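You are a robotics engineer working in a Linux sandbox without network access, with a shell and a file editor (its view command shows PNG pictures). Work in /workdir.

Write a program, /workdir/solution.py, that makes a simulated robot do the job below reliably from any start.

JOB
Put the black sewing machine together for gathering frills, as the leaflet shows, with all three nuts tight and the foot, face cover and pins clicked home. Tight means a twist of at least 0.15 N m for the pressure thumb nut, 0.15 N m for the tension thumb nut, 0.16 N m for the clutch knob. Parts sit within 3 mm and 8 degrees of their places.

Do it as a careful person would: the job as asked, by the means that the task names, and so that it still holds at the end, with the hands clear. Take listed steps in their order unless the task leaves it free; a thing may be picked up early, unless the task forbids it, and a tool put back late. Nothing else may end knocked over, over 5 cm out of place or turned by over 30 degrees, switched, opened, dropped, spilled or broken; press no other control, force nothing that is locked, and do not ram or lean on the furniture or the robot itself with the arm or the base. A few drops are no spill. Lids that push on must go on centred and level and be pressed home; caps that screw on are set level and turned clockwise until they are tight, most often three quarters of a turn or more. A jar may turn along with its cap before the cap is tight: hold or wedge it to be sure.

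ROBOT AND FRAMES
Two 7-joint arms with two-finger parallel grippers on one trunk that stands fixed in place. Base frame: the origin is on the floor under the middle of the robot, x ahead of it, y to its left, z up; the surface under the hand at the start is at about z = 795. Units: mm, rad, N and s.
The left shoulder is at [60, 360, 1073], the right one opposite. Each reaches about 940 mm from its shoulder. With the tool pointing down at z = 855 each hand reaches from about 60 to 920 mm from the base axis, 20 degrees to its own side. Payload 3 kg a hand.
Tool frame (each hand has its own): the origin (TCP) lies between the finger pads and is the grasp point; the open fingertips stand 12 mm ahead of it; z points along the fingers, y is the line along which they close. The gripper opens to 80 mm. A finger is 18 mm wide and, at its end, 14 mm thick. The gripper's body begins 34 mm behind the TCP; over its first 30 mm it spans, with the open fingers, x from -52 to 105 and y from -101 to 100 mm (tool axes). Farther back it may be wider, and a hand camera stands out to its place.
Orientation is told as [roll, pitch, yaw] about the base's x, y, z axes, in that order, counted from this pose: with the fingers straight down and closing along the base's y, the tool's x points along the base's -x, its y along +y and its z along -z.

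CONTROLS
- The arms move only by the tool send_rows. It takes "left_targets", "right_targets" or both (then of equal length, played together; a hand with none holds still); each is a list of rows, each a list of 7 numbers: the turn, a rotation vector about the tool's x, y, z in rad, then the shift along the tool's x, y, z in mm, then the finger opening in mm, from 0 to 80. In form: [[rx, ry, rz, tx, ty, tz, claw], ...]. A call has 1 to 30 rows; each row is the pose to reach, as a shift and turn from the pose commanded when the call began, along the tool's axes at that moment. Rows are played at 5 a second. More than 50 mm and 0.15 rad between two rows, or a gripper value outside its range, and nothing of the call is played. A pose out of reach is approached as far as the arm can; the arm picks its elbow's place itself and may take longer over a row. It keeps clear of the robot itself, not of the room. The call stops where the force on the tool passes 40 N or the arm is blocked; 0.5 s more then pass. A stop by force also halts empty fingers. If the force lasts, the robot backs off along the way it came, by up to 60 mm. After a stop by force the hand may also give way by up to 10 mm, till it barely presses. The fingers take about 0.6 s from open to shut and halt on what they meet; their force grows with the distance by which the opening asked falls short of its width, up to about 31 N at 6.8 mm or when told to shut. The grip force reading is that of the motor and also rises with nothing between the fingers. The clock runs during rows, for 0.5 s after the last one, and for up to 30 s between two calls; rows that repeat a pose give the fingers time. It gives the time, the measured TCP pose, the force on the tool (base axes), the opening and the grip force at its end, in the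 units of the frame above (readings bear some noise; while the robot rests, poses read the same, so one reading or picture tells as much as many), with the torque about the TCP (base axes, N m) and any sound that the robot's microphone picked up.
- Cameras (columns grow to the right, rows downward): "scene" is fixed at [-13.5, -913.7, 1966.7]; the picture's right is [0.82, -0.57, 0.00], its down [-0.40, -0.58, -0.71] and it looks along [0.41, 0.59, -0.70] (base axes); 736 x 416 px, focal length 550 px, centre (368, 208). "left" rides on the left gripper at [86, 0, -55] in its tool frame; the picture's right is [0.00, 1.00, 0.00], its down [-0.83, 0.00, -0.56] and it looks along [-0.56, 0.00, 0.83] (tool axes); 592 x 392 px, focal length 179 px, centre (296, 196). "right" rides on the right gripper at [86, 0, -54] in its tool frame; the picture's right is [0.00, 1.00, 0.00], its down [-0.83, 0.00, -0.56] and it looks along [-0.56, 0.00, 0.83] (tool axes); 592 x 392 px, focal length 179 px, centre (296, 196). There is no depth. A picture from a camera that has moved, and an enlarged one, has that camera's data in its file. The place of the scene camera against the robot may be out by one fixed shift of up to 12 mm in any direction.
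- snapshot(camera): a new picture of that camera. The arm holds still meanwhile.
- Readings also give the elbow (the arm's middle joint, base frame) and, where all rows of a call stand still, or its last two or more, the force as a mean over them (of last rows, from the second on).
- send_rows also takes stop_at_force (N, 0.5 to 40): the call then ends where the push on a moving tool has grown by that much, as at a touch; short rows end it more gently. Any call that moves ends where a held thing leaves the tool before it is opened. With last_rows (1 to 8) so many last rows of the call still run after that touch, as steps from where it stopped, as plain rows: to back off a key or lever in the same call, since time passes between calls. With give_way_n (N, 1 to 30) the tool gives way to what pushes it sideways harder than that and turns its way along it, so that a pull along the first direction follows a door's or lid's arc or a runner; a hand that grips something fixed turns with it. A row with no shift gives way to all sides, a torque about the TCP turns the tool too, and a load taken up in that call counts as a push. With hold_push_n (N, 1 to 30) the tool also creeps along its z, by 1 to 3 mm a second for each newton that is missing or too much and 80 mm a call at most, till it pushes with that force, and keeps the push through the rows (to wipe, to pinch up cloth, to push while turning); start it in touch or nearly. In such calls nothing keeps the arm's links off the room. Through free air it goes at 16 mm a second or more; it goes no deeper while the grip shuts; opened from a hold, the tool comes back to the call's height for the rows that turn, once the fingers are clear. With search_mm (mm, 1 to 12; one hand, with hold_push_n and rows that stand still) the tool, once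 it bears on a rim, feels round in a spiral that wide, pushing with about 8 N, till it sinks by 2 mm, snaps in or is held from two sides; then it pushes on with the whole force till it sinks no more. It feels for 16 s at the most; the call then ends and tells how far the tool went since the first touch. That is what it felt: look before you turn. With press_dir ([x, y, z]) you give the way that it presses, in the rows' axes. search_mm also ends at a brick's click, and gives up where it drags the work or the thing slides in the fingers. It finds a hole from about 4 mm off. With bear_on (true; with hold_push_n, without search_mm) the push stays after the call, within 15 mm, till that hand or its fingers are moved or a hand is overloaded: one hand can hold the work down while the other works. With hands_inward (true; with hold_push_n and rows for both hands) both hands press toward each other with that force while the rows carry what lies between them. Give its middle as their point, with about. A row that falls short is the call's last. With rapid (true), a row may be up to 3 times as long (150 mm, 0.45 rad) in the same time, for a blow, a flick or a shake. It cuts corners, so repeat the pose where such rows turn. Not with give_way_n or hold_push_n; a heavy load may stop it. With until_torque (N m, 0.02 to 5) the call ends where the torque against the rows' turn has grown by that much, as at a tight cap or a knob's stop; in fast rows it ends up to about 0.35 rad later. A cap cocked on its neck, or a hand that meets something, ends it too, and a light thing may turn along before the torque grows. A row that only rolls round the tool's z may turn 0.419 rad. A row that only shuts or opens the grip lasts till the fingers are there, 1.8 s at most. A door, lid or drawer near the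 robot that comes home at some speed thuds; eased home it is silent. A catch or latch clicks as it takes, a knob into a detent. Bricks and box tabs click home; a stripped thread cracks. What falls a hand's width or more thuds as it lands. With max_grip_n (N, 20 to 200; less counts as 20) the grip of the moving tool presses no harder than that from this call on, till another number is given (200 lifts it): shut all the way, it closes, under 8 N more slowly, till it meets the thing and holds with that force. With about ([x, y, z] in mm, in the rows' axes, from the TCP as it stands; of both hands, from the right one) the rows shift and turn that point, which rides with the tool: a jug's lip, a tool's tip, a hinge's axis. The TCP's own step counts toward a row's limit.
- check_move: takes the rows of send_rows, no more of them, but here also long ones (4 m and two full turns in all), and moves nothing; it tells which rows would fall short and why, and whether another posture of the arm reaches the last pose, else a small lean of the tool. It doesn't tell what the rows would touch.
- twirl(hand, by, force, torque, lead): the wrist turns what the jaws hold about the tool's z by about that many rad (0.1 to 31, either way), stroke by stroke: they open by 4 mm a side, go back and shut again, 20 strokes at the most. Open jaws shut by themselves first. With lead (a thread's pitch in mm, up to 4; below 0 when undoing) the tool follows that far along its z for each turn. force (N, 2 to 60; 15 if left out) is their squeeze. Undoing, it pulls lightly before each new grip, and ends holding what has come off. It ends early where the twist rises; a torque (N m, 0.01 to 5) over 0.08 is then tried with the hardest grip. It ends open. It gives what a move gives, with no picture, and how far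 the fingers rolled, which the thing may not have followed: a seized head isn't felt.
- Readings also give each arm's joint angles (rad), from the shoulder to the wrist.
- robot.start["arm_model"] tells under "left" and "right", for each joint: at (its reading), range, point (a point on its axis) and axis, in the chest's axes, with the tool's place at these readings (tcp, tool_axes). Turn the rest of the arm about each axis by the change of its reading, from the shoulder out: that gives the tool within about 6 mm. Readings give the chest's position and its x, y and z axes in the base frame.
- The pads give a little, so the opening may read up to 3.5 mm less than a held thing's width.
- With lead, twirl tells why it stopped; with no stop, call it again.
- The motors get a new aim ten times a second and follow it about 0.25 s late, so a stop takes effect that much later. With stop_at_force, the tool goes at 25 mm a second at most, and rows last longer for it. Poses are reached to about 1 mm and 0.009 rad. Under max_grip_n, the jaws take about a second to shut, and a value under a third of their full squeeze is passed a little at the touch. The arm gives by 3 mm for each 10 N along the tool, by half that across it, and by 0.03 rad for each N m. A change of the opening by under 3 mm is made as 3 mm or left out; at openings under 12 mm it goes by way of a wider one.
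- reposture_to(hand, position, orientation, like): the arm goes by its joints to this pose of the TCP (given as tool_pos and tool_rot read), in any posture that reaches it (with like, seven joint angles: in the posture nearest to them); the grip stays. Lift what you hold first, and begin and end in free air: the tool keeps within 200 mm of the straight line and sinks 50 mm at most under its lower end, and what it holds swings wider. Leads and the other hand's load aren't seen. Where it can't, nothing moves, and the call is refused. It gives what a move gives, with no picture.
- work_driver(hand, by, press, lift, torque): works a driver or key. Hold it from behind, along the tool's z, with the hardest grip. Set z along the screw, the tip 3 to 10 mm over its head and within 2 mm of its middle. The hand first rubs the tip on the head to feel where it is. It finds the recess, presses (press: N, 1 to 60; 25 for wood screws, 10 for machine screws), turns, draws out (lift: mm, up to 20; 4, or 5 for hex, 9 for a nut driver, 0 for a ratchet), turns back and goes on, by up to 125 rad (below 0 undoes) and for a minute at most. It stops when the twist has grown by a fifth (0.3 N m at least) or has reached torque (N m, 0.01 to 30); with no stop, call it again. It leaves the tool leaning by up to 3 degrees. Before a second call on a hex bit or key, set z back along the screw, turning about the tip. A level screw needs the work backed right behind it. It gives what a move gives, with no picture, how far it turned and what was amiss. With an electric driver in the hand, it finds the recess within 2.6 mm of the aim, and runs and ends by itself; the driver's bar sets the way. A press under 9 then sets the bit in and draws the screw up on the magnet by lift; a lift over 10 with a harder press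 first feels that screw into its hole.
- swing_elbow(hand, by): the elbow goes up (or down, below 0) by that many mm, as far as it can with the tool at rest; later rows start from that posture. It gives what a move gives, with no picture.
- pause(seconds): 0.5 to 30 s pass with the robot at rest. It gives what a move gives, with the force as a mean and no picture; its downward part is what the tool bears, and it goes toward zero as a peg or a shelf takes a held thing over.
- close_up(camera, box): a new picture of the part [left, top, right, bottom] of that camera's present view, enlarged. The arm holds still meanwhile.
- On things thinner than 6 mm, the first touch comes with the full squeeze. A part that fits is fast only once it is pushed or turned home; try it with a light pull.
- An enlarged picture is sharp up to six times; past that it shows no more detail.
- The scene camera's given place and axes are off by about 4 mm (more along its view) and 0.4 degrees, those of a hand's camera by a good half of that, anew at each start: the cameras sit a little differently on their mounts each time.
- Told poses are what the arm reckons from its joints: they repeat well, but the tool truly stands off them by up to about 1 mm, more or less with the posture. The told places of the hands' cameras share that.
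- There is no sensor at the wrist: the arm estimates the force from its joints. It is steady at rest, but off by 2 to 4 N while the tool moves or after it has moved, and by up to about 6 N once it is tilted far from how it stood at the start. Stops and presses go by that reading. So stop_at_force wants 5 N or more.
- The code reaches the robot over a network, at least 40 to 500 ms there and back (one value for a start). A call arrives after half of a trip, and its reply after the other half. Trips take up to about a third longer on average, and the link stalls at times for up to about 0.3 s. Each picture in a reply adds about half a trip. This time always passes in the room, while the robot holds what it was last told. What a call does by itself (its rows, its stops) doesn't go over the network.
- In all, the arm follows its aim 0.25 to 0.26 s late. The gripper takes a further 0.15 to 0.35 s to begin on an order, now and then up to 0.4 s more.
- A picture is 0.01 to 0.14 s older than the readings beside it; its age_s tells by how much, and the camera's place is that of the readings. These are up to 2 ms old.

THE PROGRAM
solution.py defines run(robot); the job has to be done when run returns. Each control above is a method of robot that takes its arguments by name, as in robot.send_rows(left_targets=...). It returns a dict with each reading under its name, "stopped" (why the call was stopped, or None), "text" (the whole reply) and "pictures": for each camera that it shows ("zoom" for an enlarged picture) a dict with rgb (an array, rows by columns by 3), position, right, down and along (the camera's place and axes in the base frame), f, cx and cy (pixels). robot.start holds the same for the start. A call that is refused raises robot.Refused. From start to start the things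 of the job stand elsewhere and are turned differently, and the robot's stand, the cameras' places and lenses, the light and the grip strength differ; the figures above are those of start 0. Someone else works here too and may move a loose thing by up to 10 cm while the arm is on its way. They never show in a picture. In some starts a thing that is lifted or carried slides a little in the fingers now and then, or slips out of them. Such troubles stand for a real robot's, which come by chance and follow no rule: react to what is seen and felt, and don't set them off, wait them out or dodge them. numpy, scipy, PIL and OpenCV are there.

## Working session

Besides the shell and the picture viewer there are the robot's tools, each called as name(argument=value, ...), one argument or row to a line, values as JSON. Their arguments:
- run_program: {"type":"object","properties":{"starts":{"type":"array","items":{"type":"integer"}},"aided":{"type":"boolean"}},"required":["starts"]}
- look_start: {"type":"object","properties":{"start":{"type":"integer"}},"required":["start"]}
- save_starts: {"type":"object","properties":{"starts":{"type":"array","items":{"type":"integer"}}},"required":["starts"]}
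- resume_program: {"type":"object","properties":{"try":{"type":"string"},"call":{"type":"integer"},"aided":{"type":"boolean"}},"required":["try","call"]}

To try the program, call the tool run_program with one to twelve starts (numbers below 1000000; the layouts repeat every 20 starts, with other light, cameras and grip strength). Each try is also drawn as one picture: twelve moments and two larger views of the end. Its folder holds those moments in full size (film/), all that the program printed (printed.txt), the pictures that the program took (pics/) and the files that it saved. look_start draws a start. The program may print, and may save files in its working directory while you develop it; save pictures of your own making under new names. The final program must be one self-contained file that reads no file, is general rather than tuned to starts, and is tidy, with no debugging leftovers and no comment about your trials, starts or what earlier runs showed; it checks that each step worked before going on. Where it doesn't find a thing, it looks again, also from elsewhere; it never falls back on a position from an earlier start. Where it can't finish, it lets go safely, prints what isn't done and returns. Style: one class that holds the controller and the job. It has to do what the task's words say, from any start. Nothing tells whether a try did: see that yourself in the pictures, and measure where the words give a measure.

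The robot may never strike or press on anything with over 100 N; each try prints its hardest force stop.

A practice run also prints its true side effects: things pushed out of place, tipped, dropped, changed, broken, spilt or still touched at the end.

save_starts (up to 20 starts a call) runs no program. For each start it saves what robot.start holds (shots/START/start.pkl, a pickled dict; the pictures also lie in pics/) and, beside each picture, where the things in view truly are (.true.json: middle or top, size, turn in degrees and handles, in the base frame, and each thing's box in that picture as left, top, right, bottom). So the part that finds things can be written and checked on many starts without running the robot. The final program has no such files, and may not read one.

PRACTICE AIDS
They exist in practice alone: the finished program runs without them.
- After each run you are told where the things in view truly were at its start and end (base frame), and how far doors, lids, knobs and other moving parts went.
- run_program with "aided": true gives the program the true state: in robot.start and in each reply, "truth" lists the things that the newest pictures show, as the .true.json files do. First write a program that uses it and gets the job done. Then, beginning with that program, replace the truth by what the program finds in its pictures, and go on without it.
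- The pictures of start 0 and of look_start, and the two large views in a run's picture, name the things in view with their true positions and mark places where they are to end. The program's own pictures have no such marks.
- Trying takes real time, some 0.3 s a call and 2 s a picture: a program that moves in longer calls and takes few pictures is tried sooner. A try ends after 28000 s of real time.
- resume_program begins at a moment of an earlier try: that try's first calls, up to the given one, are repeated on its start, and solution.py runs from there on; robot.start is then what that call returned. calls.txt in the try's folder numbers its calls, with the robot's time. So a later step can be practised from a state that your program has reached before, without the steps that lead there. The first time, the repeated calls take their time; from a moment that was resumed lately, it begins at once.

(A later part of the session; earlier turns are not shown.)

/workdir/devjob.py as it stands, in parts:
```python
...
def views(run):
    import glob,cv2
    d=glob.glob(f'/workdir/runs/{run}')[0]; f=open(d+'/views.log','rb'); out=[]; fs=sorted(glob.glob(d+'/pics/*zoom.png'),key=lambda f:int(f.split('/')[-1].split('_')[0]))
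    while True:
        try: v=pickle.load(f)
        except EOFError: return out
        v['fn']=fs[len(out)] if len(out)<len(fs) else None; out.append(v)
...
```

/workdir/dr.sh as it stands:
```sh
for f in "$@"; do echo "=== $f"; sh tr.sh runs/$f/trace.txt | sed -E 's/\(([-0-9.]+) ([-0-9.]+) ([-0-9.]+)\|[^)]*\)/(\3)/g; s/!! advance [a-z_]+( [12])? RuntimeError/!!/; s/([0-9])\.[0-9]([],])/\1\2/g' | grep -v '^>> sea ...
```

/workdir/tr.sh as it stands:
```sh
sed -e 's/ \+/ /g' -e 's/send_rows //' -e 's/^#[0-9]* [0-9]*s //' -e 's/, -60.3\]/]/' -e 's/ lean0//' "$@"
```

run_program(
  starts=[231,241,247,252,256,230],
  aided=true,
)

```text
start 231: the program ran to its end; ended at 1280 s after 579 calls; force stops 0; side effects: none; picture: runs/031_start231/film.png
truly, at the start (base frame, mm): bobbin case middle [331.0, 327.0, 745.0], turned 118.0 degrees; wound bobbin middle [484.0, 628.0, 746.0], turned 82.0 degrees; bobbin cover plate middle [383.0, 484.0, 747.0], turned -36.0 degrees; long spring middle [324.0, 26.0, 749.0], turned -17.0 degrees; tension disc middle [634.0, 638.0, 758.0], turned -96.0 degrees; tension disc middle [629.0, 583.0, 758.0], turned -96.0 degrees; short spring middle [465.0, 538.0, 746.0], turned -75.0 degrees; spoked hand wheel middle [473.0, -133.0, 754.0], turned -15.0 degrees; clutch washer middle [623.0, 528.0, 758.0], turned -96.0 degrees; spool felt middle [694.0, 632.0, 758.0], turned -96.0 degrees; cotton reel middle [605.0, -148.0, 761.0], turned 1.0 degrees; spool felt middle [689.0, 577.0, 758.0], turned -96.0 degrees; cotton reel middle [534.0, 9.0, 761.0], turned 108.0 degrees; gathering foot middle [389.0, 332.0, 756.0], turned -87.0 degrees; face cover middle [464.0, 712.0, 751.0], turned -6.0 degrees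; pressure thumb nut middle [432.0, 621.0, 748.0], turned 163.0 degrees
truly, at the end (base frame, mm): bobbin case middle [331.0, 327.0, 745.0], turned 118.0 degrees; wound bobbin middle [484.0, 628.0, 746.0], turned 82.0 degrees; bobbin cover plate middle [364.0, -290.0, 747.0], turned 0.0 degrees; long spring middle [324.0, 26.0, 749.0], turned -17.0 degrees; tension disc middle [635.0, 637.0, 758.0], turned -96.0 degrees; tension disc middle [630.0, 583.0, 758.0], turned -96.0 degrees; short spring middle [500.0, 195.0, 808.0], turned -89.0 degrees; spoked hand wheel middle [473.0, -133.0, 754.0], turned -15.0 degrees; clutch washer middle [624.0, 528.0, 758.0], turned -97.0 degrees; spool felt middle [696.0, 630.0, 758.0], turned -96.0 degrees; cotton reel middle [605.0, -148.0, 761.0], turned 1.0 degrees; spool felt middle [690.0, 575.0, 758.0], turned -96.0 degrees; cotton reel middle [534.0, 9.0, 761.0], turned 108.0 degrees; gathering foot middle [389.0, 332.0, 756.0], turned -87.0 degrees; face cover middle [464.0, 712.0, 751.0], turned -6.0 degrees; pressure thumb nut middle [432.0, 621.0, 748.0], turned 163.0 degrees
pin 1 - dropped
pin 2 - dropped
pin 2 - the left hand met something
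pin 2 - the left hand met something
pin 2 - the left hand met something
pin 2 - the left hand met something
pin 2 - the fingers did not get it
pin 2 - the fingers did not get it
pin 2 - the fingers did not get it
pin 2 - it is not where it was
pin 2 - it is not where it was
short_spring - dropped
short_spring - it is not where it seemed to lie
short_spring - no arm can take it to its seat
short_spring - it is not where it seemed to lie
short_spring - it is not where it seemed to lie
short_spring - it is not where it seemed to lie
short_spring - it is not where it seemed to lie

start 241: the program ran to its end; ended at 1319 s after 517 calls; force stops 2, the hardest at 40 N; side effects: sm reel0 on the floor; picture: runs/031_start241/film.png
truly, at the start (base frame, mm): bobbin case middle [651.0, 410.0, 745.0], turned 163.0 degrees; wound bobbin middle [532.0, 616.0, 746.0], turned 83.0 degrees; bobbin cover plate middle [421.0, 395.0, 747.0], turned 164.0 degrees; long spring middle [350.0, 384.0, 749.0], turned -145.0 degrees; tension disc middle [520.0, 510.0, 758.0], turned -90.0 degrees; tension disc middle [520.0, 455.0, 758.0], turned -90.0 degrees; short spring middle [367.0, -128.0, 746.0], turned -159.0 degrees; spoked hand wheel middle [341.0, -241.0, 754.0], turned -98.0 degrees; clutch washer middle [520.0, 400.0, 758.0], turned -90.0 degrees; spool felt middle [580.0, 510.0, 758.0], turned -90.0 degrees; cotton reel middle [462.0, -141.0, 761.0], turned 115.0 degrees; spool felt middle [580.0, 455.0, 758.0], turned -90.0 degrees; cotton reel middle [468.0, -386.0, 761.0], turned 90.0 degrees; gathering foot middle [292.0, 235.0, 756.0], turned -109.0 degrees; face cover middle [354.0, 523.0, 751.0], turned 124.0 degrees; pressure thumb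 nut middle [340.0, 116.0, 748.0], turned 26.0 degrees
truly, at the end (base frame, mm): bobbin case middle [651.0, 410.0, 745.0], turned 163.0 degrees; wound bobbin middle [428.0, 525.0, 746.0], turned 84.0 degrees; bobbin cover plate middle [421.0, 395.0, 747.0], turned 164.0 degrees; long spring middle [350.0, 384.0, 749.0], turned -145.0 degrees; tension disc middle [520.0, 510.0, 758.0], turned -90.0 degrees; tension disc middle [520.0, 455.0, 758.0], turned -90.0 degrees; short spring middle [367.0, -128.0, 746.0], turned -159.0 degrees; spoked hand wheel middle [341.0, -241.0, 754.0], turned -98.0 degrees; clutch washer middle [520.0, 400.0, 758.0], turned -90.0 degrees; spool felt middle [580.0, 510.0, 758.0], turned -90.0 degrees; cotton reel middle [156.0, 307.0, 21.0], turned 117.0 degrees; spool felt middle [580.0, 455.0, 758.0], turned -90.0 degrees; cotton reel middle [468.0, -386.0, 761.0], turned 90.0 degrees; gathering foot middle [292.0, 235.0, 756.0], turned -109.0 degrees; face cover middle [354.0, 523.0, 751.0], turned 124.0 degrees; pressure thumb nut middle [340.0, 116.0, 748.0], turned 26.0 degrees
pin 1 - dropped
pin 2 - dropped
reel 1 - dropped

start 247: the program ran to its end; ended at 921 s after 392 calls; force stops 0; side effects: none; picture: runs/031_start247/film.png
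truly, at the start (base frame, mm): bobbin case middle [463.0, 203.0, 745.0], turned 49.0 degrees; wound bobbin middle [743.0, 189.0, 746.0], turned 135.0 degrees; bobbin cover plate middle [364.0, 153.0, 747.0], turned -109.0 degrees; long spring middle [381.0, -128.0, 749.0], turned 36.0 degrees; tension disc middle [570.0, 257.0, 758.0], turned -98.0 degrees; tension disc middle [562.0, 203.0, 758.0], turned -98.0 degrees; short spring middle [323.0, 20.0, 746.0], turned 164.0 degrees; spoked hand wheel middle [406.0, -522.0, 754.0], turned -173.0 degrees; clutch washer middle [554.0, 149.0, 758.0], turned -98.0 degrees; spool felt middle [629.0, 249.0, 758.0], turned -98.0 degrees; cotton reel middle [592.0, -392.0, 761.0], turned 32.0 degrees; spool felt middle [621.0, 195.0, 758.0], turned -98.0 degrees; cotton reel middle [769.0, -203.0, 761.0], turned 30.0 degrees; gathering foot middle [369.0, 72.0, 756.0], turned -76.0 degrees; face cover middle [473.0, 382.0, 751.0], turned -80.0 degrees; pressure thumb nut middle [395.0, -74.0, 748.0], turned -31.0 degrees
truly, at the end (base frame, mm): bobbin case middle [463.0, 203.0, 745.0], turned 49.0 degrees; wound bobbin middle [743.0, 189.0, 746.0], turned 135.0 degrees; bobbin cover plate middle [364.0, 153.0, 747.0], turned -109.0 degrees; long spring middle [381.0, -128.0, 749.0], turned 36.0 degrees; tension disc middle [570.0, 257.0, 758.0], turned -98.0 degrees; tension disc middle [562.0, 203.0, 758.0], turned -98.0 degrees; short spring middle [323.0, 20.0, 746.0], turned 164.0 degrees; spoked hand wheel middle [406.0, -522.0, 754.0], turned -173.0 degrees; clutch washer middle [555.0, 148.0, 758.0], turned -98.0 degrees; spool felt middle [629.0, 249.0, 758.0], turned -98.0 degrees; cotton reel middle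 [592.0, -392.0, 761.0], turned 32.0 degrees; spool felt middle [622.0, 194.0, 758.0], turned -98.0 degrees; cotton reel middle [769.0, -203.0, 761.0], turned 30.0 degrees; gathering foot middle [369.0, 72.0, 756.0], turned -76.0 degrees; face cover middle [473.0, 382.0, 751.0], turned -80.0 degrees; pressure thumb nut middle [395.0, -74.0, 748.0], turned -31.0 degrees
pin 1 - dropped
pin 1 - the fingers did not get it
pin 1 - no arm can take it to its seat
pin 1 - it is not where it was
pin 1 - the fingers did not get it
pin 1 - no arm can take it to its seat
pin 1 - it is not where it was
pin 2 - dropped
pin 2 - no arm can take it to its seat
pin 2 - no arm can take it to its seat
pin 2 - no arm can take it to its seat
pin 2 - no arm can take it to its seat
pin 2 - no arm can take it to its seat
pin 2 - no arm can take it to its seat
pin 2 - no arm can take it to its seat
pin 2 - it is not where it was
pin 2 - no arm can take it to its seat

start 252: the program ran to its end; ended at 1081 s after 551 calls; force stops 0; side effects: none; picture: runs/031_start252/film.png
truly, at the start (base frame, mm): bobbin case middle [363.0, 361.0, 745.0], turned -100.0 degrees; wound bobbin middle [459.0, 365.0, 746.0], turned -156.0 degrees; bobbin cover plate middle [247.0, 242.0, 747.0], turned -84.0 degrees; long spring middle [595.0, -68.0, 749.0], turned -14.0 degrees; tension disc middle [554.0, 251.0, 758.0], turned -68.0 degrees; tension disc middle [575.0, 200.0, 758.0], turned -68.0 degrees; short spring middle [461.0, -277.0, 746.0], turned 126.0 degrees; spoked hand wheel middle [278.0, -383.0, 754.0], turned 57.0 degrees; clutch washer middle [595.0, 148.0, 758.0], turned -68.0 degrees; spool felt middle [610.0, 273.0, 758.0], turned -68.0 degrees; cotton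 reel middle [403.0, -256.0, 761.0], turned -91.0 degrees; spool felt middle [630.0, 222.0, 758.0], turned -68.0 degrees; cotton reel middle [430.0, -463.0, 761.0], turned 115.0 degrees; gathering foot middle [250.0, 42.0, 756.0], turned -112.0 degrees; face cover middle [362.0, 224.0, 751.0], turned 9.0 degrees; pressure thumb nut middle [414.0, -304.0, 748.0], turned -114.0 degrees
truly, at the end (base frame, mm): bobbin case middle [363.0, 362.0, 745.0], turned -100.0 degrees; wound bobbin middle [459.0, 365.0, 746.0], turned -156.0 degrees; bobbin cover plate middle [247.0, 242.0, 747.0], turned -84.0 degrees; long spring middle [595.0, -68.0, 749.0], turned -14.0 degrees; tension disc middle [553.0, 251.0, 758.0], turned -69.0 degrees; tension disc middle [573.0, 200.0, 758.0], turned -69.0 degrees; spoked hand wheel middle [278.0, -383.0, 754.0], turned 57.0 degrees; clutch washer middle [593.0, 149.0, 758.0], turned -69.0 degrees; spool felt middle [609.0, 272.0, 758.0], turned -69.0 degrees; cotton reel middle [403.0, -256.0, 761.0], turned -91.0 degrees; spool felt middle [629.0, 221.0, 758.0], turned -69.0 degrees; cotton reel middle [430.0, -463.0, 761.0], turned 115.0 degrees; gathering foot middle [250.0, 42.0, 756.0], turned -112.0 degrees; face cover middle [362.0, 224.0, 751.0], turned 9.0 degrees; pressure thumb nut middle [414.0, -304.0, 748.0], turned -114.0 degrees; tension thumb nut middle [290.0, -155.0, 746.0], turned -164.0 degrees
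pin 1 - dropped
pin 1 - it has been moved
pin 1 - the fingers did not get it
pin 1 - it is not where it was
pin 1 - it has been moved
pin 1 - the fingers did not get it
pin 1 - the fingers did not get it
pin 1 - it has been moved
pin 1 - the fingers did not get it
pin 2 - dropped
short_spring - it slipped out of the fingers
short_spring - dropped
knob - dropped
knob - it is not quite where it seemed to be
knob - it is not quite where it seemed to be

start 256: the program ran to its end; ended at 1196 s after 491 calls; force stops 3, the hardest at 40 N; side effects: none; picture: runs/031_start256/film.png
truly, at the start (base frame, mm): bobbin case middle [554.0, 428.0, 745.0], turned 84.0 degrees; wound bobbin middle [456.0, 427.0, 746.0], turned 99.0 degrees; bobbin cover plate middle [475.0, 292.0, 747.0], turned -93.0 degrees; long spring middle [475.0, 26.0, 749.0], turned -54.0 degrees; tension disc middle [719.0, 473.0, 758.0], turned -115.0 degrees; tension disc middle [696.0, 423.0, 758.0], turned -115.0 degrees; short spring middle [424.0, 228.0, 746.0], turned 151.0 degrees; spoked hand wheel middle [523.0, -390.0, 754.0], turned -41.0 degrees; clutch washer middle [673.0, 373.0, 758.0], turned -115.0 degrees; spool felt middle [773.0, 449.0, 758.0], turned -115.0 degrees; cotton reel middle [681.0, -293.0, 761.0], turned -170.0 degrees; spool felt middle [750.0, 399.0, 758.0], turned -115.0 degrees; cotton reel middle [494.0, -166.0, 761.0], turned 152.0 degrees; gathering foot middle [495.0, 168.0, 756.0], turned -75.0 degrees; face cover middle [571.0, 539.0, 751.0], turned 102.0 degrees; pressure thumb nut middle [550.0, 346.0, 748.0], turned 117.0 degrees
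truly, at the end (base frame, mm): bobbin case middle [554.0, 428.0, 745.0], turned 84.0 degrees; wound bobbin middle [456.0, 427.0, 746.0], turned 99.0 degrees; bobbin cover plate middle [475.0, 292.0, 747.0], turned -93.0 degrees; long spring middle [475.0, 26.0, 749.0], turned -54.0 degrees; tension disc middle [695.0, 424.0, 758.0], turned -115.0 degrees; spoked hand wheel middle [523.0, -390.0, 754.0], turned -41.0 degrees; clutch washer middle [672.0, 374.0, 758.0], turned -115.0 degrees; spool felt middle [772.0, 449.0, 758.0], turned -115.0 degrees; cotton reel middle [681.0, -293.0, 761.0], turned -170.0 degrees; spool felt middle [749.0, 399.0, 758.0], turned -115.0 degrees; cotton reel middle [494.0, -166.0, 761.0], turned 152.0 degrees; gathering foot middle [495.0, 168.0, 756.0], turned -75.0 degrees; face cover middle [571.0, 539.0, 751.0], turned 102.0 degrees; pressure thumb nut middle [550.0, 346.0, 748.0], turned 117.0 degrees; tension thumb nut middle [529.0, 130.0, 753.0], turned 82.0 degrees; clutch knob middle [647.0, -195.0, 749.0], turned 172.0 degrees
pin 1 - dropped
pin 1 - the fingers did not get it
pin 1 - the fingers did not get it
pin 1 - the fingers did not get it
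pin 1 - the fingers did not get it
pin 1 - the fingers did not get it
pin 1 - the fingers did not get it
pin 1 - the fingers did not get it
pin 2 - dropped
tension_nut - dropped
tension_nut - no arm can take it to its seat
tension_nut - no arm can take it to its seat
tension_nut - no arm can take it to its seat
tension_nut - no arm can take it to its seat
tension_nut - no arm can take it to its seat
tension_nut - no arm can take it to its seat
tension_nut - it is not where it seemed to lie
tension_nut - it is not where it seemed to lie
tension_nut - the right hand met something
tension_nut - no arm can take it to its seat

start 230: the program ran to its end; ended at 1023 s after 433 calls; force stops 2, the hardest at 40 N; side effects: none; picture: runs/031_start230/film.png
truly, at the start (base frame, mm): bobbin case middle [648.0, 353.0, 745.0], turned -4.0 degrees; wound bobbin middle [602.0, 198.0, 746.0], turned 117.0 degrees; bobbin cover plate middle [356.0, 541.0, 747.0], turned 132.0 degrees; long spring middle [354.0, -208.0, 749.0], turned 138.0 degrees; tension disc middle [452.0, 446.0, 758.0], turned -82.0 degrees; tension disc middle [460.0, 391.0, 758.0], turned -82.0 degrees; short spring middle [273.0, 58.0, 746.0], turned 99.0 degrees; spoked hand wheel middle [284.0, -339.0, 754.0], turned -158.0 degrees; clutch washer middle [467.0, 337.0, 758.0], turned -82.0 degrees; spool felt middle [512.0, 454.0, 758.0], turned -82.0 degrees; cotton reel middle [455.0, -287.0, 761.0], turned 163.0 degrees; spool felt middle [519.0, 399.0, 758.0], turned -82.0 degrees; cotton reel middle [526.0, -223.0, 761.0], turned -37.0 degrees; gathering foot middle [233.0, 129.0, 756.0], turned -126.0 degrees; face cover middle [285.0, 412.0, 751.0], turned 148.0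 degrees; pressure thumb nut middle [253.0, 9.0, 748.0], turned -176.0 degrees
truly, at the end (base frame, mm): bobbin case middle [267.0, -163.0, 745.0], turned 50.0 degrees; wound bobbin middle [602.0, 198.0, 746.0], turned 117.0 degrees; bobbin cover plate middle [356.0, 541.0, 747.0], turned 132.0 degrees; long spring middle [354.0, -208.0, 749.0], turned 138.0 degrees; tension disc middle [452.0, 445.0, 758.0], turned -82.0 degrees; tension disc middle [460.0, 391.0, 758.0], turned -82.0 degrees; short spring middle [273.0, 58.0, 746.0], turned 99.0 degrees; spoked hand wheel middle [284.0, -339.0, 754.0], turned -158.0 degrees; clutch washer middle [467.0, 336.0, 758.0], turned -82.0 degrees; spool felt middle [512.0, 454.0, 758.0], turned -82.0 degrees; cotton reel middle [455.0, -287.0, 761.0], turned 163.0 degrees; spool felt middle [519.0, 399.0, 758.0], turned -82.0 degrees; cotton reel middle [526.0, -223.0, 761.0], turned -37.0 degrees; gathering foot middle [233.0, 129.0, 756.0], turned -126.0 degrees; face cover middle [285.0, 412.0, 751.0], turned 148.0 degrees; pressure thumb nut middle [253.0, 9.0, 748.0], turned -176.0 degrees
pin 1 - dropped
pin 1 - it has been moved
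pin 1 - the fingers did not get it
pin 1 - the right arm was stopped on its way
pin 1 - the right hand met something
pin 1 - it has been moved
pin 1 - it is not where it was
pin 1 - it has been moved
pin 1 - it has been moved
pin 1 - the fingers did not get it
pin 1 - it has been moved
pin 1 - the fingers did not get it
pin 1 - no arm can take it to its seat
pin 1 - no arm can take it to its seat
pin 2 - dropped
pin 2 - no arm can take it to its seat
pin 2 - no arm can take it to its seat
pin 2 - no arm can take it to its seat
pin 2 - no arm can take it to its seat
pin 2 - no arm can take it to its seat
pin 2 - no arm can take it to its seat
case - dropped
case - it has been moved
case - it is not where it was
case - it has been moved
case - it is not where it was
case - it is not where it was
```

```bash
cd /workdir; sh dr.sh 031_start231 031_start247 031_start252 | cut -c1-125
```

```text
=== 031_start231
survey [540.5 272.1 800] missing [] low {}
pick pin 1 l [143, 260, -58] [0.76 0.7 0d] o 5.1
>> left None thud [15, 11, 298]
== dropped pin 1 [15, 11, 233]
!! dropped
>> found lying pin [-136, 120] 0.66 
inspect [-136, 121]
make_room plate
pick plate l [-156, 211] [0.92 1.5 0d] [0.72 0.4 39d] o 7.4
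put plate [-175, -559] [0.88 0.7 1d]
inspect [-136, 120]
pick pin 1 r lean90 [-136, 120] o 66.7
put pin 1 [-149, -259]
inspect [-148, -256]
pick pin 1 l lean90 [-148, -256] o 4.5
fit pin 1 l stop(11.5) S3(9.0) stop(6.9) P(2.0)snap free(33.9)
== RESULT pin 1 True 258
pick pin 2 l [140, 224, -58] [0.65 0.9 1d] o 5.1
>> left None thud, thud [104, 86, 152]
== dropped pin 2 [88, 100, 91]
!! dropped
>> found lying pin [18, 255] 0.69 
inspect [19, 255]
pick pin 2 l lean90 [19, 255] o 79.7
!! the left hand met something
inspect [19, 255]
pick pin 2 l lean90 [19, 255] o 79.7
!! the left hand met something
inspect [19, 255]
pick pin 2 l lean90 [19, 255] o 79.5
!! the left hand met something
inspect [19, 255]
pick pin 2 l lean90 [19, 255] o 79.7
!! the left hand met something
inspect [19, 255]
pick pin 2 l lean90 [19, 255] o 80.0
!! the fingers did not get it
>> found lying pin [18, 254] 0.7 
inspect [19, 254]
pick pin 2 l lean90 [19, 254] o 79.8
!! the fingers did not get it
>> found lying pin [18, 254] 0.74 
inspect [19, 254]
pick pin 2 l lean90 [19, 254] o 79.7
!! the fingers did not get it
>> found pin [16, 246] 0.54 
pick pin 2 l [16, 246] o 19.0
!! it is not where it was
>> found pin [64, 247] 0.52 
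pick pin 2 l [64, 247] o 19.0
!! it is not where it was
>> found pin [-45, 67, 0] 0.51 
== RESULT pin 2 False 528
pick short_spring l [-74, 265] [0.73 2.1 0d] [0.61 0.2 40d] o 15.8
put short_spring [-124, -261] [0.69 0.9 14d]
pick short_spring r [-124, -261] [0.75 1.2 13d] [0.58 0.8 39d] o 15.8
>> right None thud [-49, -34, 314]
== dropped short_spring [-34, -33, 313]
!! dropped
>> found lying short_spring [4, -281] 0.65 
inspect False
!! it is not where it seemed to lie
>> found lying short_spring [-42, -76, 0] 0.52 
askew False -0.0
!! no arm can take it to its seat
>> found lying short_spring [4, -282] 0.63 
inspect False
!! it is not where it seemed to lie
>> found lying short_spring [4, -281] 0.65 
inspect False
!! it is not where it seemed to lie
>> found lying short_spring [3, -282] 0.65 
inspect False
!! it is not where it seemed to lie
>> found lying short_spring [3, -281] 0.66 
inspect False
!! it is not where it seemed to lie
>> found lying short_spring [-42, -76, 0] 0.56 
== RESULT short_spring False 534
=== 031_start247
 REFUSED reposture_to it found no way there; nothing right [ 0.81 -0.37 -0.21 2.67 -0.78 0.66 -1.4 ] [ 0. -0.9 0. 2.2 -0. 1.8
survey [ 539.8 -129.5 799] missing [] low {}
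pick pin 1 r [75, 279, -58] [0.55 0.8 10d] o 5.1
>> right None thud, thud [11, 0, 276]
== dropped pin 1 [11, 1, 211]
!! dropped
>> found pin [-47, 68, 0] 0.71 
pick pin 1 r lean55 [-47, 68, 0] o 18.9
!! the fingers did not get it
>> found pin [-6, 56, 0] 0.52 
!! no arm can take it to its seat
>> found pin [-19, 231, -50] 0.53 
pick pin 1 r [-19, 231, -50] o 18.9
!! it is not where it was
>> found pin [-41, 68, 0] 0.62 
pick pin 1 r lean55 [-41, 68, 0] o 18.9
!! the fingers did not get it
>> found pin [-4, 54, 0] 0.52 
!! no arm can take it to its seat
>> found pin [-19, 231, -50] 0.51 
pick pin 1 r [-19, 231, -50] o 18.9
!! it is not where it was
>> found pin [-155, 220] 0.43 
== RESULT pin 1 False 551
pick pin 2 l [70, 244, -58] [0.57 0.4 0d] o 5.1
>> left None thud [39, -30, 274]
== dropped pin 2 [40, -29, 210]
!! dropped
>> found lying pin [21, 0, 0] 0.94 
inspect [21, 0, 0]
askew False -0.0
!! no arm can take it to its seat
>> found lying pin [20, 0, 0] 0.92 
inspect [21, 0, 0]
askew False -0.0
!! no arm can take it to its seat
>> found lying pin [21, -0, 0] 0.86 
inspect [20, 0, 0]
askew False -0.0
!! no arm can take it to its seat
>> found lying pin [20, 0, 0] 0.92 
inspect [20, 0, 0]
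askew False -0.0
!! no arm can take it to its seat
>> found lying pin [20, 0, 0] 0.92 
inspect [20, 0, 0]
askew False 0.0
!! no arm can take it to its seat
>> found lying pin [20, 0, 0] 0.9 
inspect [21, 0, 0]
askew False -0.0
!! no arm can take it to its seat
>> found pin [-20, -6, 0] 0.53 
!! no arm can take it to its seat
>> found pin [64, -6, 0] 0.6 
pick pin 2 r lean30 [64, -6, 0] o 18.9
!! it is not where it was
>> found pin [-20, -6, 0] 0.64 
!! no arm can take it to its seat
== RESULT pin 2 False 553
=== 031_start252
survey [439.6 -28.3 800] missing [] low {}
pick pin 1 l [206, 208, -58] [0.74 0.6 0d] o 5.4
>> left None thud [95, 45, 236]
== dropped pin 1 [95, 43, 172]
!! dropped
>> found pin [-83, 102, 0] 0.62 
pick pin 1 r lean15 [-83, 102, 0] [0.42 10.1 15d] o 19.5
!! it has been moved
pick pin 1 r [-90, 109, 0] [0.60 1.8 12d] o 18.9
!! the fingers did not get it
>> found pin [-158, 220] 0.46 
pick pin 1 r [-158, 220] o 18.9
!! it is not where it was
>> found pin [-83, 102, 0] 0.65 
pick pin 1 r lean15 [-83, 102, 0] [0.47 9.9 15d] o 18.9
!! it has been moved
pick pin 1 r [-90, 109, 0] [0.73 1.6 12d] o 18.9
!! the fingers did not get it
>> found pin [-44, 69, 0] 0.71 
pick pin 1 r lean55 [-44, 69, 0] o 18.9
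!! the fingers did not get it
>> found pin [-83, 102, 0] 0.65 
pick pin 1 r lean15 [-83, 102, 0] [0.46 10.2 15d] o 18.9
!! it has been moved
pick pin 1 r [-90, 109, 0] [0.55 1.2 12d] o 18.9
!! the fingers did not get it
>> found pin [206, 208, -58] 0.74 
== RESULT pin 1 False 543
pick pin 2 l [219, 175, -58] [0.70 0.6 0d] o 5.4
>> left None thud [176, 81, 158]
== dropped pin 2 [176, 82, 93]
!! dropped
>> found pin [175, 81] 0.81 
pick pin 2 l [175, 81] [0.62 1.0 0d] o 5.1
fit pin 2 l stop(12.2) S3(6.2)snap P(3.2) free(34.6)
== RESULT pin 2 True 99
pick short_spring r lean15 [20, -247] [0.65 2.2 38d] [0.53 1.7 51d] o 21.0
!! it slipped out of the fingers
>> found short_spring [21, -248] 0.75 
pick short_spring r lean15 [21, -248] [0.64 0.7 38d] [0.46 1.1 51d] o 15.0
put short_spring [197, 39] [0.82 3.5 9d]
pick short_spring l [197, 39] [0.79 0.7 10d] [0.65 0.6 40d] o 16.2
>> left None thud, thud [-57, 78, 227]
== dropped short_spring [-46, 87, 222]
!! dropped
>> found lying short_spring [-85, 342] 0.61 
inspect [-85, 342]
pick short_spring l lean42 [-85, 342] o 15.0
put short_spring [198, 39] [0.79 1.3 1d]
pick short_spring l [198, 39] [0.82 0.8 5d] [0.70 0.4 40d] o 15.3
put short_spring [200, 39] [0.76 0.2 10d]
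== RESULT short_spring True 320
pick knob r [94, -299] [0.69 0.5 19d] [0.64 0.6 40d] o 40.8
== dropped knob [-91, -292, 26]
!! dropped
>> found knob [-115, -252] 0.95 
pick knob l [-115, -252] [0.55 1.5 0d] [0.36 5.8 40d] o 55.2
!! it is not quite where it seemed to be
pick knob l [-115, -251, -53] [0.49 0.9 0d] [0.79 3.1 40d] o 40.5
put knob [-175, -35] [0.53 1.1 7d]
pick knob r [-175, -35] [0.64 0.7 0d] [0.40 6.0 40d] o 55.8
!! it is not quite where it seemed to be
pick knob r [-176, -35, -53] [0.45 0.5 6d] [0.69 2.6 39d] o 40.5
put knob [-174, -36] [0.61 1.4 0d]
== RESULT knob True 180
```

```bash
cd /workdir; sh dr.sh 031_start241 031_start256 031_start230 | cut -c1-125 | uniq | head -150
```

```text
=== 031_start241
survey [490.7 120.4 800] missing [] low {}
pick pin 1 l [89, 289, -58] [0.57 0.2 0d] o 5.2
>> left None thud [8, -7, 283]
== dropped pin 1 [8, -8, 218]
!! dropped
>> found lying pin [195, 117] 0.79 
inspect [193, 117]
pick pin 1 l lean90 [193, 117] o 4.5
fit pin 1 l stop(12.8) S3(10.4) stop(5.6)snap P(-5.2) free(34.6)
== RESULT pin 1 True 145
pick pin 2 l [89, 253, -58] [0.59 1.0 0d] o 5.2
>> left None thud [69, 28, 240]
== dropped pin 2 [69, 30, 177]
!! dropped
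>> found lying pin [65, -6, 0] 0.85 
inspect [65, -6, 0]
pick pin 2 l lean90 [65, -6, 0] o 66.8
put pin 2 [224, -109]
inspect [224, -110]
pick pin 2 r lean90 [224, -110] o 4.5
fit pin 2 r stop(12.5) S3(7.9) stop(5.4)snap P(-5.9) free(34.7)
== RESULT pin 2 True 175
pick reel 1 r lean15 [-27, -261] [0.87 0.3 34d] [0.64 0.6 44d] o 31.5
put reel 1 [200, -34] [0.95 0.6 15d]
pick reel 1 l [200, -34] [0.97 0.7 0d] [0.84 0.6 34d] o 31.2
>> left None thud, thud [58, -23, 268]
== dropped reel 1 [51, -28, 233]
!! dropped
>> found reel [-19, 131, 0] 0.45 
== RESULT reel 1 False 565
>> left the force on the tool passed its limit at 40 N (th [3, 473, -35]
>> drag bobbin l [41, 495] [-39. -22. 0.] [12, 479, -60] [0.92 0.1 0d] [0.93 11.8 0d]
>> drag bobbin l [12, 479] [ -0. -45. 0.] [13, 442, -60] [0.89 0.2 0d] [0.89 8.1 0d]
>> drag bobbin l [13, 442] [-22. 39. 0.] [-7, 477, -60] [0.91 0.4 0d] [0.93 5.0 0d]
>> drag bobbin l [-7, 477] [ -0. -45. 0.] [-5, 442, -60] [0.92 0.1 0d] [0.92 9.8 0d]
>> drag bobbin l [-5, 442] [-23. -39. 0.] [-21, 411, -60] [0.90 0.1 0d] [0.91 10.3 0d]
>> drag bobbin l [-21, 411] [-23. -39. 0.] [-36, 382, -60] [0.93 0.0 0d] [0.92 12.4 0d]
>> drag bobbin l [-36, 382] [-22. 39. 0.] [-56, 416, -60] [0.92 0.2 0d] [0.94 5.7 0d]
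>> drag bobbin l [-56, 416] [ -0. -45. 0.] [-53, 385, -60] [0.94 0.4 0d] [0.90 14.4 0d]
>> left the force on the tool passed its limit at 40 N (th [-43, 367, -36]
>> drag bobbin l [-53, 385] [ 22. -39. 0.] [-46, 373, -60] [0.94 0.3 0d] [0.71 31.2 0d]
>> drag bobbin l [-46, 373] [-22. 39. 0.] [-62, 404, -60] [0.92 0.7 0d] [0.92 11.0 0d]
== RESULT bobbin False 526
=== 031_start256
survey [639.3 71.6 800] missing [] low {}
pick pin 1 l [91, 286, -58] [0.76 0.8 0d] o 5.2
>> left None thud, thud [37, 59, 295]
== dropped pin 1 [31, 60, 231]
!! dropped
>> found lying pin [239, 47] 0.76 
inspect [238, 48]
askew True -54.0
pick pin 1 l lean40 [238, 48] o 51.7
!! the fingers did not get it
>> found lying pin [238, 43] 0.86 
inspect [237, 43]
askew True -54.0
pick pin 1 l lean40 [237, 43] o 51.8
!! the fingers did not get it
>> found lying pin [237, 40] 0.79 
inspect [237, 40]
askew True -36.0
>> left the force on the tool passed its limit at 40 N (th [237, 41, -39]
pick pin 1 l lean40 [237, 40] o 36.0
!! the fingers did not get it
>> found lying pin [237, 37] 0.85 
inspect [237, 37]
askew True -36.0
pick pin 1 l lean40 [220, 51] o 36.0
!! the fingers did not get it
>> found lying pin [237, 37] 0.75 
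inspect [237, 37]
askew True -36.0
pick pin 1 l lean40 [222, 52] o 36.0
!! the fingers did not get it
>> found lying pin [238, 35] 0.73 
inspect [237, 35]
askew True -18.0
pick pin 1 l lean40 [222, 51] o 23.9
!! the fingers did not get it
>> found pin [90, 286, -58] 0.76 
pick pin 1 l [90, 286, -58] [0.98 0.6 0d] o 19.1
!! the fingers did not get it
>> found pin [-221, -41] 0.67 
== RESULT pin 1 False 600
pick pin 2 l [76, 253, -58] [0.77 1.6 0d] o 5.2
>> left None thud [61, 20, 280]
== dropped pin 2 [61, 20, 216]
!! dropped
>> found lying pin [61, 60, 0] 0.89 
inspect [62, 61, 0]
pick pin 2 l lean90 [62, 61, 0] o 66.8
put pin 2 [-175, -135]
inspect [-174, -135]
>> right the force on the tool passed its limit at 40 N (th [-185, -146, -46]
pick pin 2 r lean90 [-174, -135] o 4.7
fit pin 2 r stop(15.0) S3(9.4)snap P(-15.8) free(34.5)
== RESULT pin 2 True 176
pick tension_nut r [-187, 43] [0.85 0.6 0d] [0.77 0.2 40d] o 25.7
== dropped tension_nut [-136, -6, 15]
!! dropped
>> found lying tension_nut [-109, 59] 0.78 
inspect [-110, 58]
askew False 0.0
!! no arm can take it to its seat
>> found lying tension_nut [-109, 60] 0.78 
inspect [-110, 60]
askew False 0.0
!! no arm can take it to its seat
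>> found lying tension_nut [-110, 60] 0.78 
inspect [-110, 60]
askew False 0.0
!! no arm can take it to its seat
>> found lying tension_nut [-110, 59] 0.78 
inspect [-110, 59]
askew False 0.0
!! no arm can take it to its seat
>> found lying tension_nut [-109, 60] 0.73 
inspect [-110, 59]
askew False 0.0
!! no arm can take it to its seat
>> found lying tension_nut [-109, 59] 0.76 
inspect [-109, 60]
askew False -0.0
!! no arm can take it to its seat
>> found lying tension_nut [7, -235] 0.54 
inspect False
!! it is not where it seemed to lie
>> found lying tension_nut [15, -353] 0.55 
inspect False
!! it is not where it seemed to lie
>> found lying tension_nut [8, -235] 0.53 
inspect [-24, -206]
>> right the force on the tool passed its limit at 40 N (th [-25, -214, 5]
pick tension_nut r lean74 [-24, -206] o 26.8
!! the right hand met something
inspect [10, -182]
askew False 0.0
!! no arm can take it to its seat
== RESULT tension_nut False 410
=== 031_start230
survey [441.5 70.6 798] missing [] low {}
pick pin 1 l [85, 285, -58] [0.57 3.2 0d] o 5.1
>> left None thud [75, 89, 238]
== dropped pin 1 [78, 91, 173]
!! dropped
>> found pin [66, 72, 0] 0.74 
pick pin 1 r lean15 [66, 72, 0] [0.41 7.4 30d] o 19.4
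!! it has been moved
```

```bash
cd /workdir; sh dr.sh 031_start230 | cut -c1-125 | uniq | tail -n +7 | head -70; cat sheet.py | head -30; grep -n "dropped\|RESULT" runs/031_start2{30,31,47,52}/trace.txt | cut -c1-90
```

```text
>> found pin [66, 72, 0] 0.74 
pick pin 1 r lean15 [66, 72, 0] [0.41 7.4 30d] o 19.4
!! it has been moved
pick pin 1 r lean30 [65, 65, 0] [0.35 3.2 36d] o 19.0
!! the fingers did not get it
>> found pin [-35, 47, 0] 0.64 
>> reposture_to right the force on the tool passed its limit at 40 N (th [-38, 37, 174]
pick pin 1 r lean45 [-35, 47, 0] o 19.4
!! the right arm was stopped on its way
>> right the force on the tool passed its limit at 40 N (th [-43, 42, 127]
pick pin 1 r lean45 [-35, 47, 0] [0.70 1.8 40d] o 18.4
!! the right hand met something
pick pin 1 l lean45 [-37, 49, 0] [0.60 7.5 41d] o 20.3
!! it has been moved
pick pin 1 r lean55 [-44, 47, 0] o 19.0
!! it is not where it was
>> found pin [66, 72, 0] 0.63 
pick pin 1 r lean15 [66, 72, 0] [0.44 10.8 30d] o 19.0
!! it has been moved
pick pin 1 r lean30 [58, 64, 0] [0.36 7.8 36d] o 19.0
!! it has been moved
pick pin 1 r lean30 [52, 70, 0] [0.35 1.1 36d] o 19.0
!! the fingers did not get it
>> found pin [66, 72, 0] 0.64 
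pick pin 1 r lean15 [66, 72, 0] [0.33 10.2 30d] o 19.0
!! it has been moved
pick pin 1 r lean30 [59, 64, 0] [0.31 5.9 36d] o 19.0
!! the fingers did not get it
>> found lying pin [13, 52, 0] 0.62 
inspect [13, 52, 0]
askew False -0.0
!! no arm can take it to its seat
>> found lying pin [13, 53, 0] 0.69 
inspect [13, 53, 0]
askew False 0.0
!! no arm can take it to its seat
== RESULT pin 1 False 453
pick pin 2 l [90, 249, -58] [0.51 1.2 0d] o 5.1
>> left None thud [73, 15, 251]
== dropped pin 2 [73, 15, 187]
!! dropped
>> found lying pin [55, -11, 0] 0.74 
inspect [53, -11, 0]
askew False -0.0
!! no arm can take it to its seat
>> found lying pin [55, -11, 0] 0.81 
inspect [53, -11, 0]
askew False 0.0
!! no arm can take it to its seat
>> found lying pin [54, -12, 0] 0.78 
inspect [53, -11, 0]
askew False -0.0
!! no arm can take it to its seat
>> found lying pin [54, -11, 0] 0.8 
inspect [54, -11, 0]
askew False -0.0
!! no arm can take it to its seat
>> found lying pin [55, -11, 0] 0.81 
inspect [53, -11, 0]
askew False -0.0
!! no arm can take it to its seat
>> found lying pin [55, -11, 0] 0.81 
inspect [53, -11, 0]
askew False 0.0
!! no arm can take it to its seat
>> found lying pin [12, 54, 0] 0.71 
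== RESULT pin 2 False 505
pick case l lean20 [208, 284] [0.68 2.5 19d] [0.58 0.8 52d] o 29.8
== dropped case [127, 259, 2]
!! dropped
import sys,cv2,numpy as np
from devjob import views
run=sys.argv[1]; a,b=int(sys.argv[2]),int(sys.argv[3])
vs=[v for v in views(run) if a<=v['n']<=b and (len(sys.argv)<5 or sys.argv[4] in v['tags'][0])]
ims=[]
for v in vs[:12]:
    im=cv2.resize(cv2.imread(v['fn']),(480,318)); cv2.putText(im,f"{v['n']} {v['tags'][0]} {v['tags'][1]}",(4,16),0,0.55,(0,255,0),2); ims.append(im)
while len(ims)%3: ims.append(0*ims[0])
cv2.imwrite('v/a.png',np.vstack([np.hstack(ims[i:i+3]) for i in range(0,len(ims),3)]))
runs/031_start230/trace.txt:4:#104 161s == dropped pin 1 [78.7, 91.2, 173.5]
runs/031_start230/trace.txt:5:#104 161s !! advance pin 1 RuntimeError dropped
runs/031_start230/trace.txt:48:#236 458s == RESULT pin 1 False 453
runs/031_start230/trace.txt:51:#253 519s == dropped pin 2 [73.9, 15.5, 187.4]
runs/031_start230/trace.txt:52:#253 519s !! advance pin 2 RuntimeError dropped
runs/031_start230/trace.txt:85:#300 761s == RESULT pin 2 False 505
runs/031_start230/trace.txt:87:#316 792s == dropped case [127.2, 259.1, 2.3]
runs/031_start230/trace.txt:88:#316 792s !! advance case RuntimeError dropped
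runs/031_start230/trace.txt:109:#431 1019s == RESULT case True 322
runs/031_start231/trace.txt:4:#100 204s == dropped pin 1 [15.9, 11.0, 233.2]
runs/031_start231/trace.txt:5:#100 204s !! advance pin 1 RuntimeError dropped
runs/031_start231/trace.txt:18:#193 417s == RESULT pin 1 True 258
runs/031_start231/trace.txt:21:#213 450s == dropped pin 2 [88.4, 100.6, 91.3]
runs/031_start231/trace.txt:22:#213 450s !! advance pin 2 RuntimeError dropped
runs/031_start231/trace.txt:60:#369 829s == RESULT pin 2 False 528
runs/031_start231/trace.txt:65:#422 933s == dropped short_spring [-34.9, -33.7, 313.8]
runs/031_start231/trace.txt:66:#422 933s !! advance short_spring RuntimeError dropped
runs/031_start231/trace.txt:93:#578 1272s == RESULT short_spring False 534
runs/031_start247/trace.txt:5:#100 167s == dropped pin 1 [11.0, 1.0, 211.4]
runs/031_start247/trace.txt:6:#100 167s !! advance pin 1 RuntimeError dropped
runs/031_start247/trace.txt:31:#245 546s == RESULT pin 1 False 551
runs/031_start247/trace.txt:34:#262 577s == dropped pin 2 [40.2, -29.5, 210.2]
runs/031_start247/trace.txt:35:#262 577s !! advance pin 2 RuntimeError dropped
runs/031_start247/trace.txt:76:#390 884s == RESULT pin 2 False 553
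runs/031_start252/trace.txt:4:#95 154s == dropped pin 1 [95.3, 43.0, 172.2]
runs/031_start252/trace.txt:5:#95 154s !! advance pin 1 RuntimeError dropped
runs/031_start252/trace.txt:34:#261 566s == RESULT pin 1 False 543
runs/031_start252/trace.txt:37:#278 596s == dropped pin 2 [176.7, 82.4, 93.0]
runs/031_start252/trace.txt:38:#278 596s !! advance pin 2 RuntimeError dropped
runs/031_start252/trace.txt:43:#307 658s == RESULT pin 2 True 99
runs/031_start252/trace.txt:52:#377 780s == dropped short_spring [-46.3, 87.0, 222.3]
runs/031_start252/trace.txt:53:#377 780s !! advance short_spring RuntimeError dropped
runs/031_start252/trace.txt:61:#449 920s == RESULT short_spring True 320
runs/031_start252/trace.txt:63:#472 953s == dropped knob [-91.8, -292.1, 26.5]
runs/031_start252/trace.txt:64:#472 953s !! advance knob RuntimeError dropped
runs/031_start252/trace.txt:75:#549 1077s == RESULT knob True 180
```

```bash
cd /workdir; cat > ov.py <<'EOF'
import sys,cv2,numpy as np
from devjob import views
ims=[]
for spec in sys.argv[1:]:
    run,a,b,tag,n=spec.split(':')
    for v in [v for v in views(run) if int(a)<=v['n']<=int(b) and tag in v['tags'][0]][:int(n)]:
        im=cv2.imread(v['fn']); cv2.putText(im,f"{run[-3:]} {v['n']} {v['tags'][0]}",(4,16),0,0.55,(0,255,0),2); ims.append(im)
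while len(ims)%3: ims.append(0*ims[0])
cv2.imwrite('v/a.png',np.vstack([np.hstack(ims[i:i+3]) for i in range(0,len(ims),3)]))
EOF
python3 ov.py 031_start247:100:245:look_round:3 031_start252:95:261:look_round:3 031_start231:213:260:inspect:1 031_start230:253:300:inspect:1 031_start256:100:160:inspect:1
```

```text
(no output)
```

View /workdir/v/a.png

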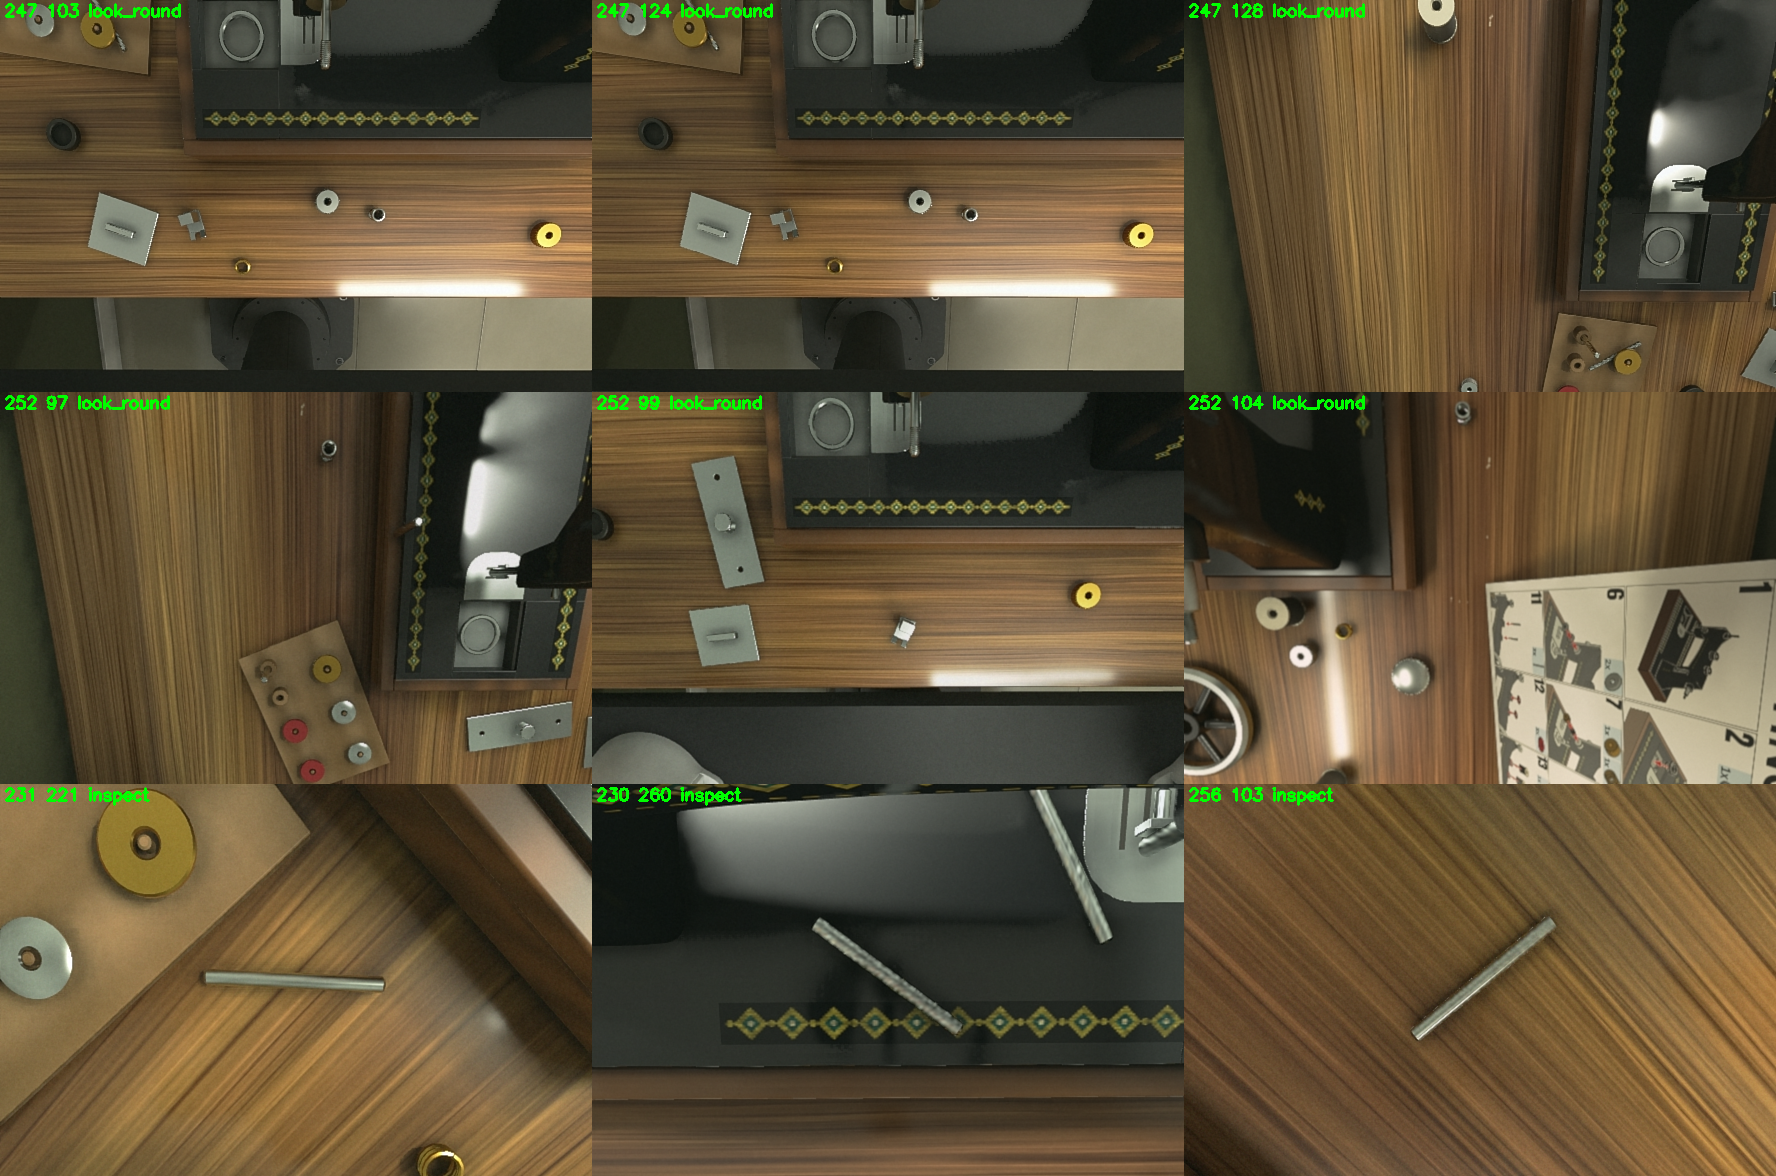

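```bash
cd /workdir; cat lg2.py | head -20; python3 lg2.py 031_start256 103 118 | cut -c1-220; grep -n "pick pin 1" runs/031_start256/trace.txt | cut -c1-80
```

```text
from job import *
import pickle,sys,glob
d=glob.glob('runs/'+sys.argv[1])[0]; M=pickle.load(open(d+'/map.pkl','rb'))['machine']; a,b=int(sys.argv[2]),int(sys.argv[3]); f=open(d+'/log.pkl','rb')
while True:
    try: n,name,kw,r=pickle.load(f)
    except EOFError: break
    if a<=n<=b and name!='close_up':
        h=kw.get('hand') or ('left' if 'left_targets' in kw else 'right')
        print(n,r['time'],name[:5],h[0],len(kw.get(h+'_targets',[])),apply(inv(M),r[h+'_tool_pos']).round(1).tolist(),'F',r[h+'_ft_force'],'o',r[h+'_opening'],r[h+'_gripper_force'],(r['stopped'] or '').replace('the force on the tool ','')[:60],r.get('heard',''),*[f'{k[:6]}={v}' for k,v in kw.items() if k in('stop_at_force','hold_push_n','search_mm')])
104 213.4 send_ l 2 [194.4, 3.6, 130.0] F [-1.0, 0.3, -1.5] o 52.4 0.1  
105 219.6 repos l 0 [236.8, 50.3, 330.5] F [0.7, 0.2, -0.4] o 52.4 0.0  
106 221.4 repos l 0 [237.6, 50.8, 35.1] F [0.5, 0.4, 0.2] o 52.4 0.0  
107 222.6 send_ l 2 [237.8, 50.3, -7.2] F [1.5, 0.4, -0.4] o 52.4 0.1  
108 225.2 send_ l 9 [237.7, 50.8, -39.7] F [0.3, -0.1, -0.2] o 52.4 0.1   stop_a=10
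109 226.2 send_ l 1 [237.6, 50.7, -41.0] F [-0.2, 0.1, 0.2] o 52.4 0.0  
110 228.6 send_ l 8 [237.9, 50.9, -44.2] F [-1.5, 0.1, 3.8] o 52.4 0.0   stop_a=6
111 229.6 send_ l 1 [237.9, 50.9, -44.2] F [-0.3, -0.2, 2.4] o 52.4 0.0  
112 231.4 send_ l 2 [239.5, 51.1, -38.6] F [2.6, -0.4, 11.0] o 0.0 22.8  
113 233.9 send_ l 2 [239.3, 51.3, -38.8] F [1.3, 0.3, -1.4] o 51.7 0.1  
114 237.7 send_ l 10 [236.1, 49.9, 29.9] F [0.3, -0.5, -1.0] o 51.7 0.1   stop_a=25
115 239.6 repos l 0 [235.9, 49.2, 330.4] F [1.0, -0.7, -0.8] o 51.7 0.2  
116 245.8 repos l 0 [145.5, 45.9, 289.8] F [0.4, -0.5, -1.1] o 51.7 0.0  
2:#94 188s pick pin 1 l lean0 [91.6, 286.2, -58.7] [0.76 0.8 0d] o 5.2
10:#113 234s pick pin 1 l lean40 [238.3, 48.1, -60.3] o 51.7
16:#130 282s pick pin 1 l lean40 [237.7, 43.6, -60.3] o 51.8
23:#149 331s pick pin 1 l lean40 [237.3, 40.6, -60.3] o 36.0
29:#166 378s pick pin 1 l lean40 [220.3, 51.4, -60.3] o 36.0
35:#182 424s pick pin 1 l lean40 [222.0, 52.4, -60.3] o 36.0
41:#198 468s pick pin 1 l lean40 [222.4, 51.8, -60.3] o 23.9
45:#235 573s pick pin 1 l lean0 [90.9, 286.1, -58.7] [0.98 0.6 0d] o 19.1
```

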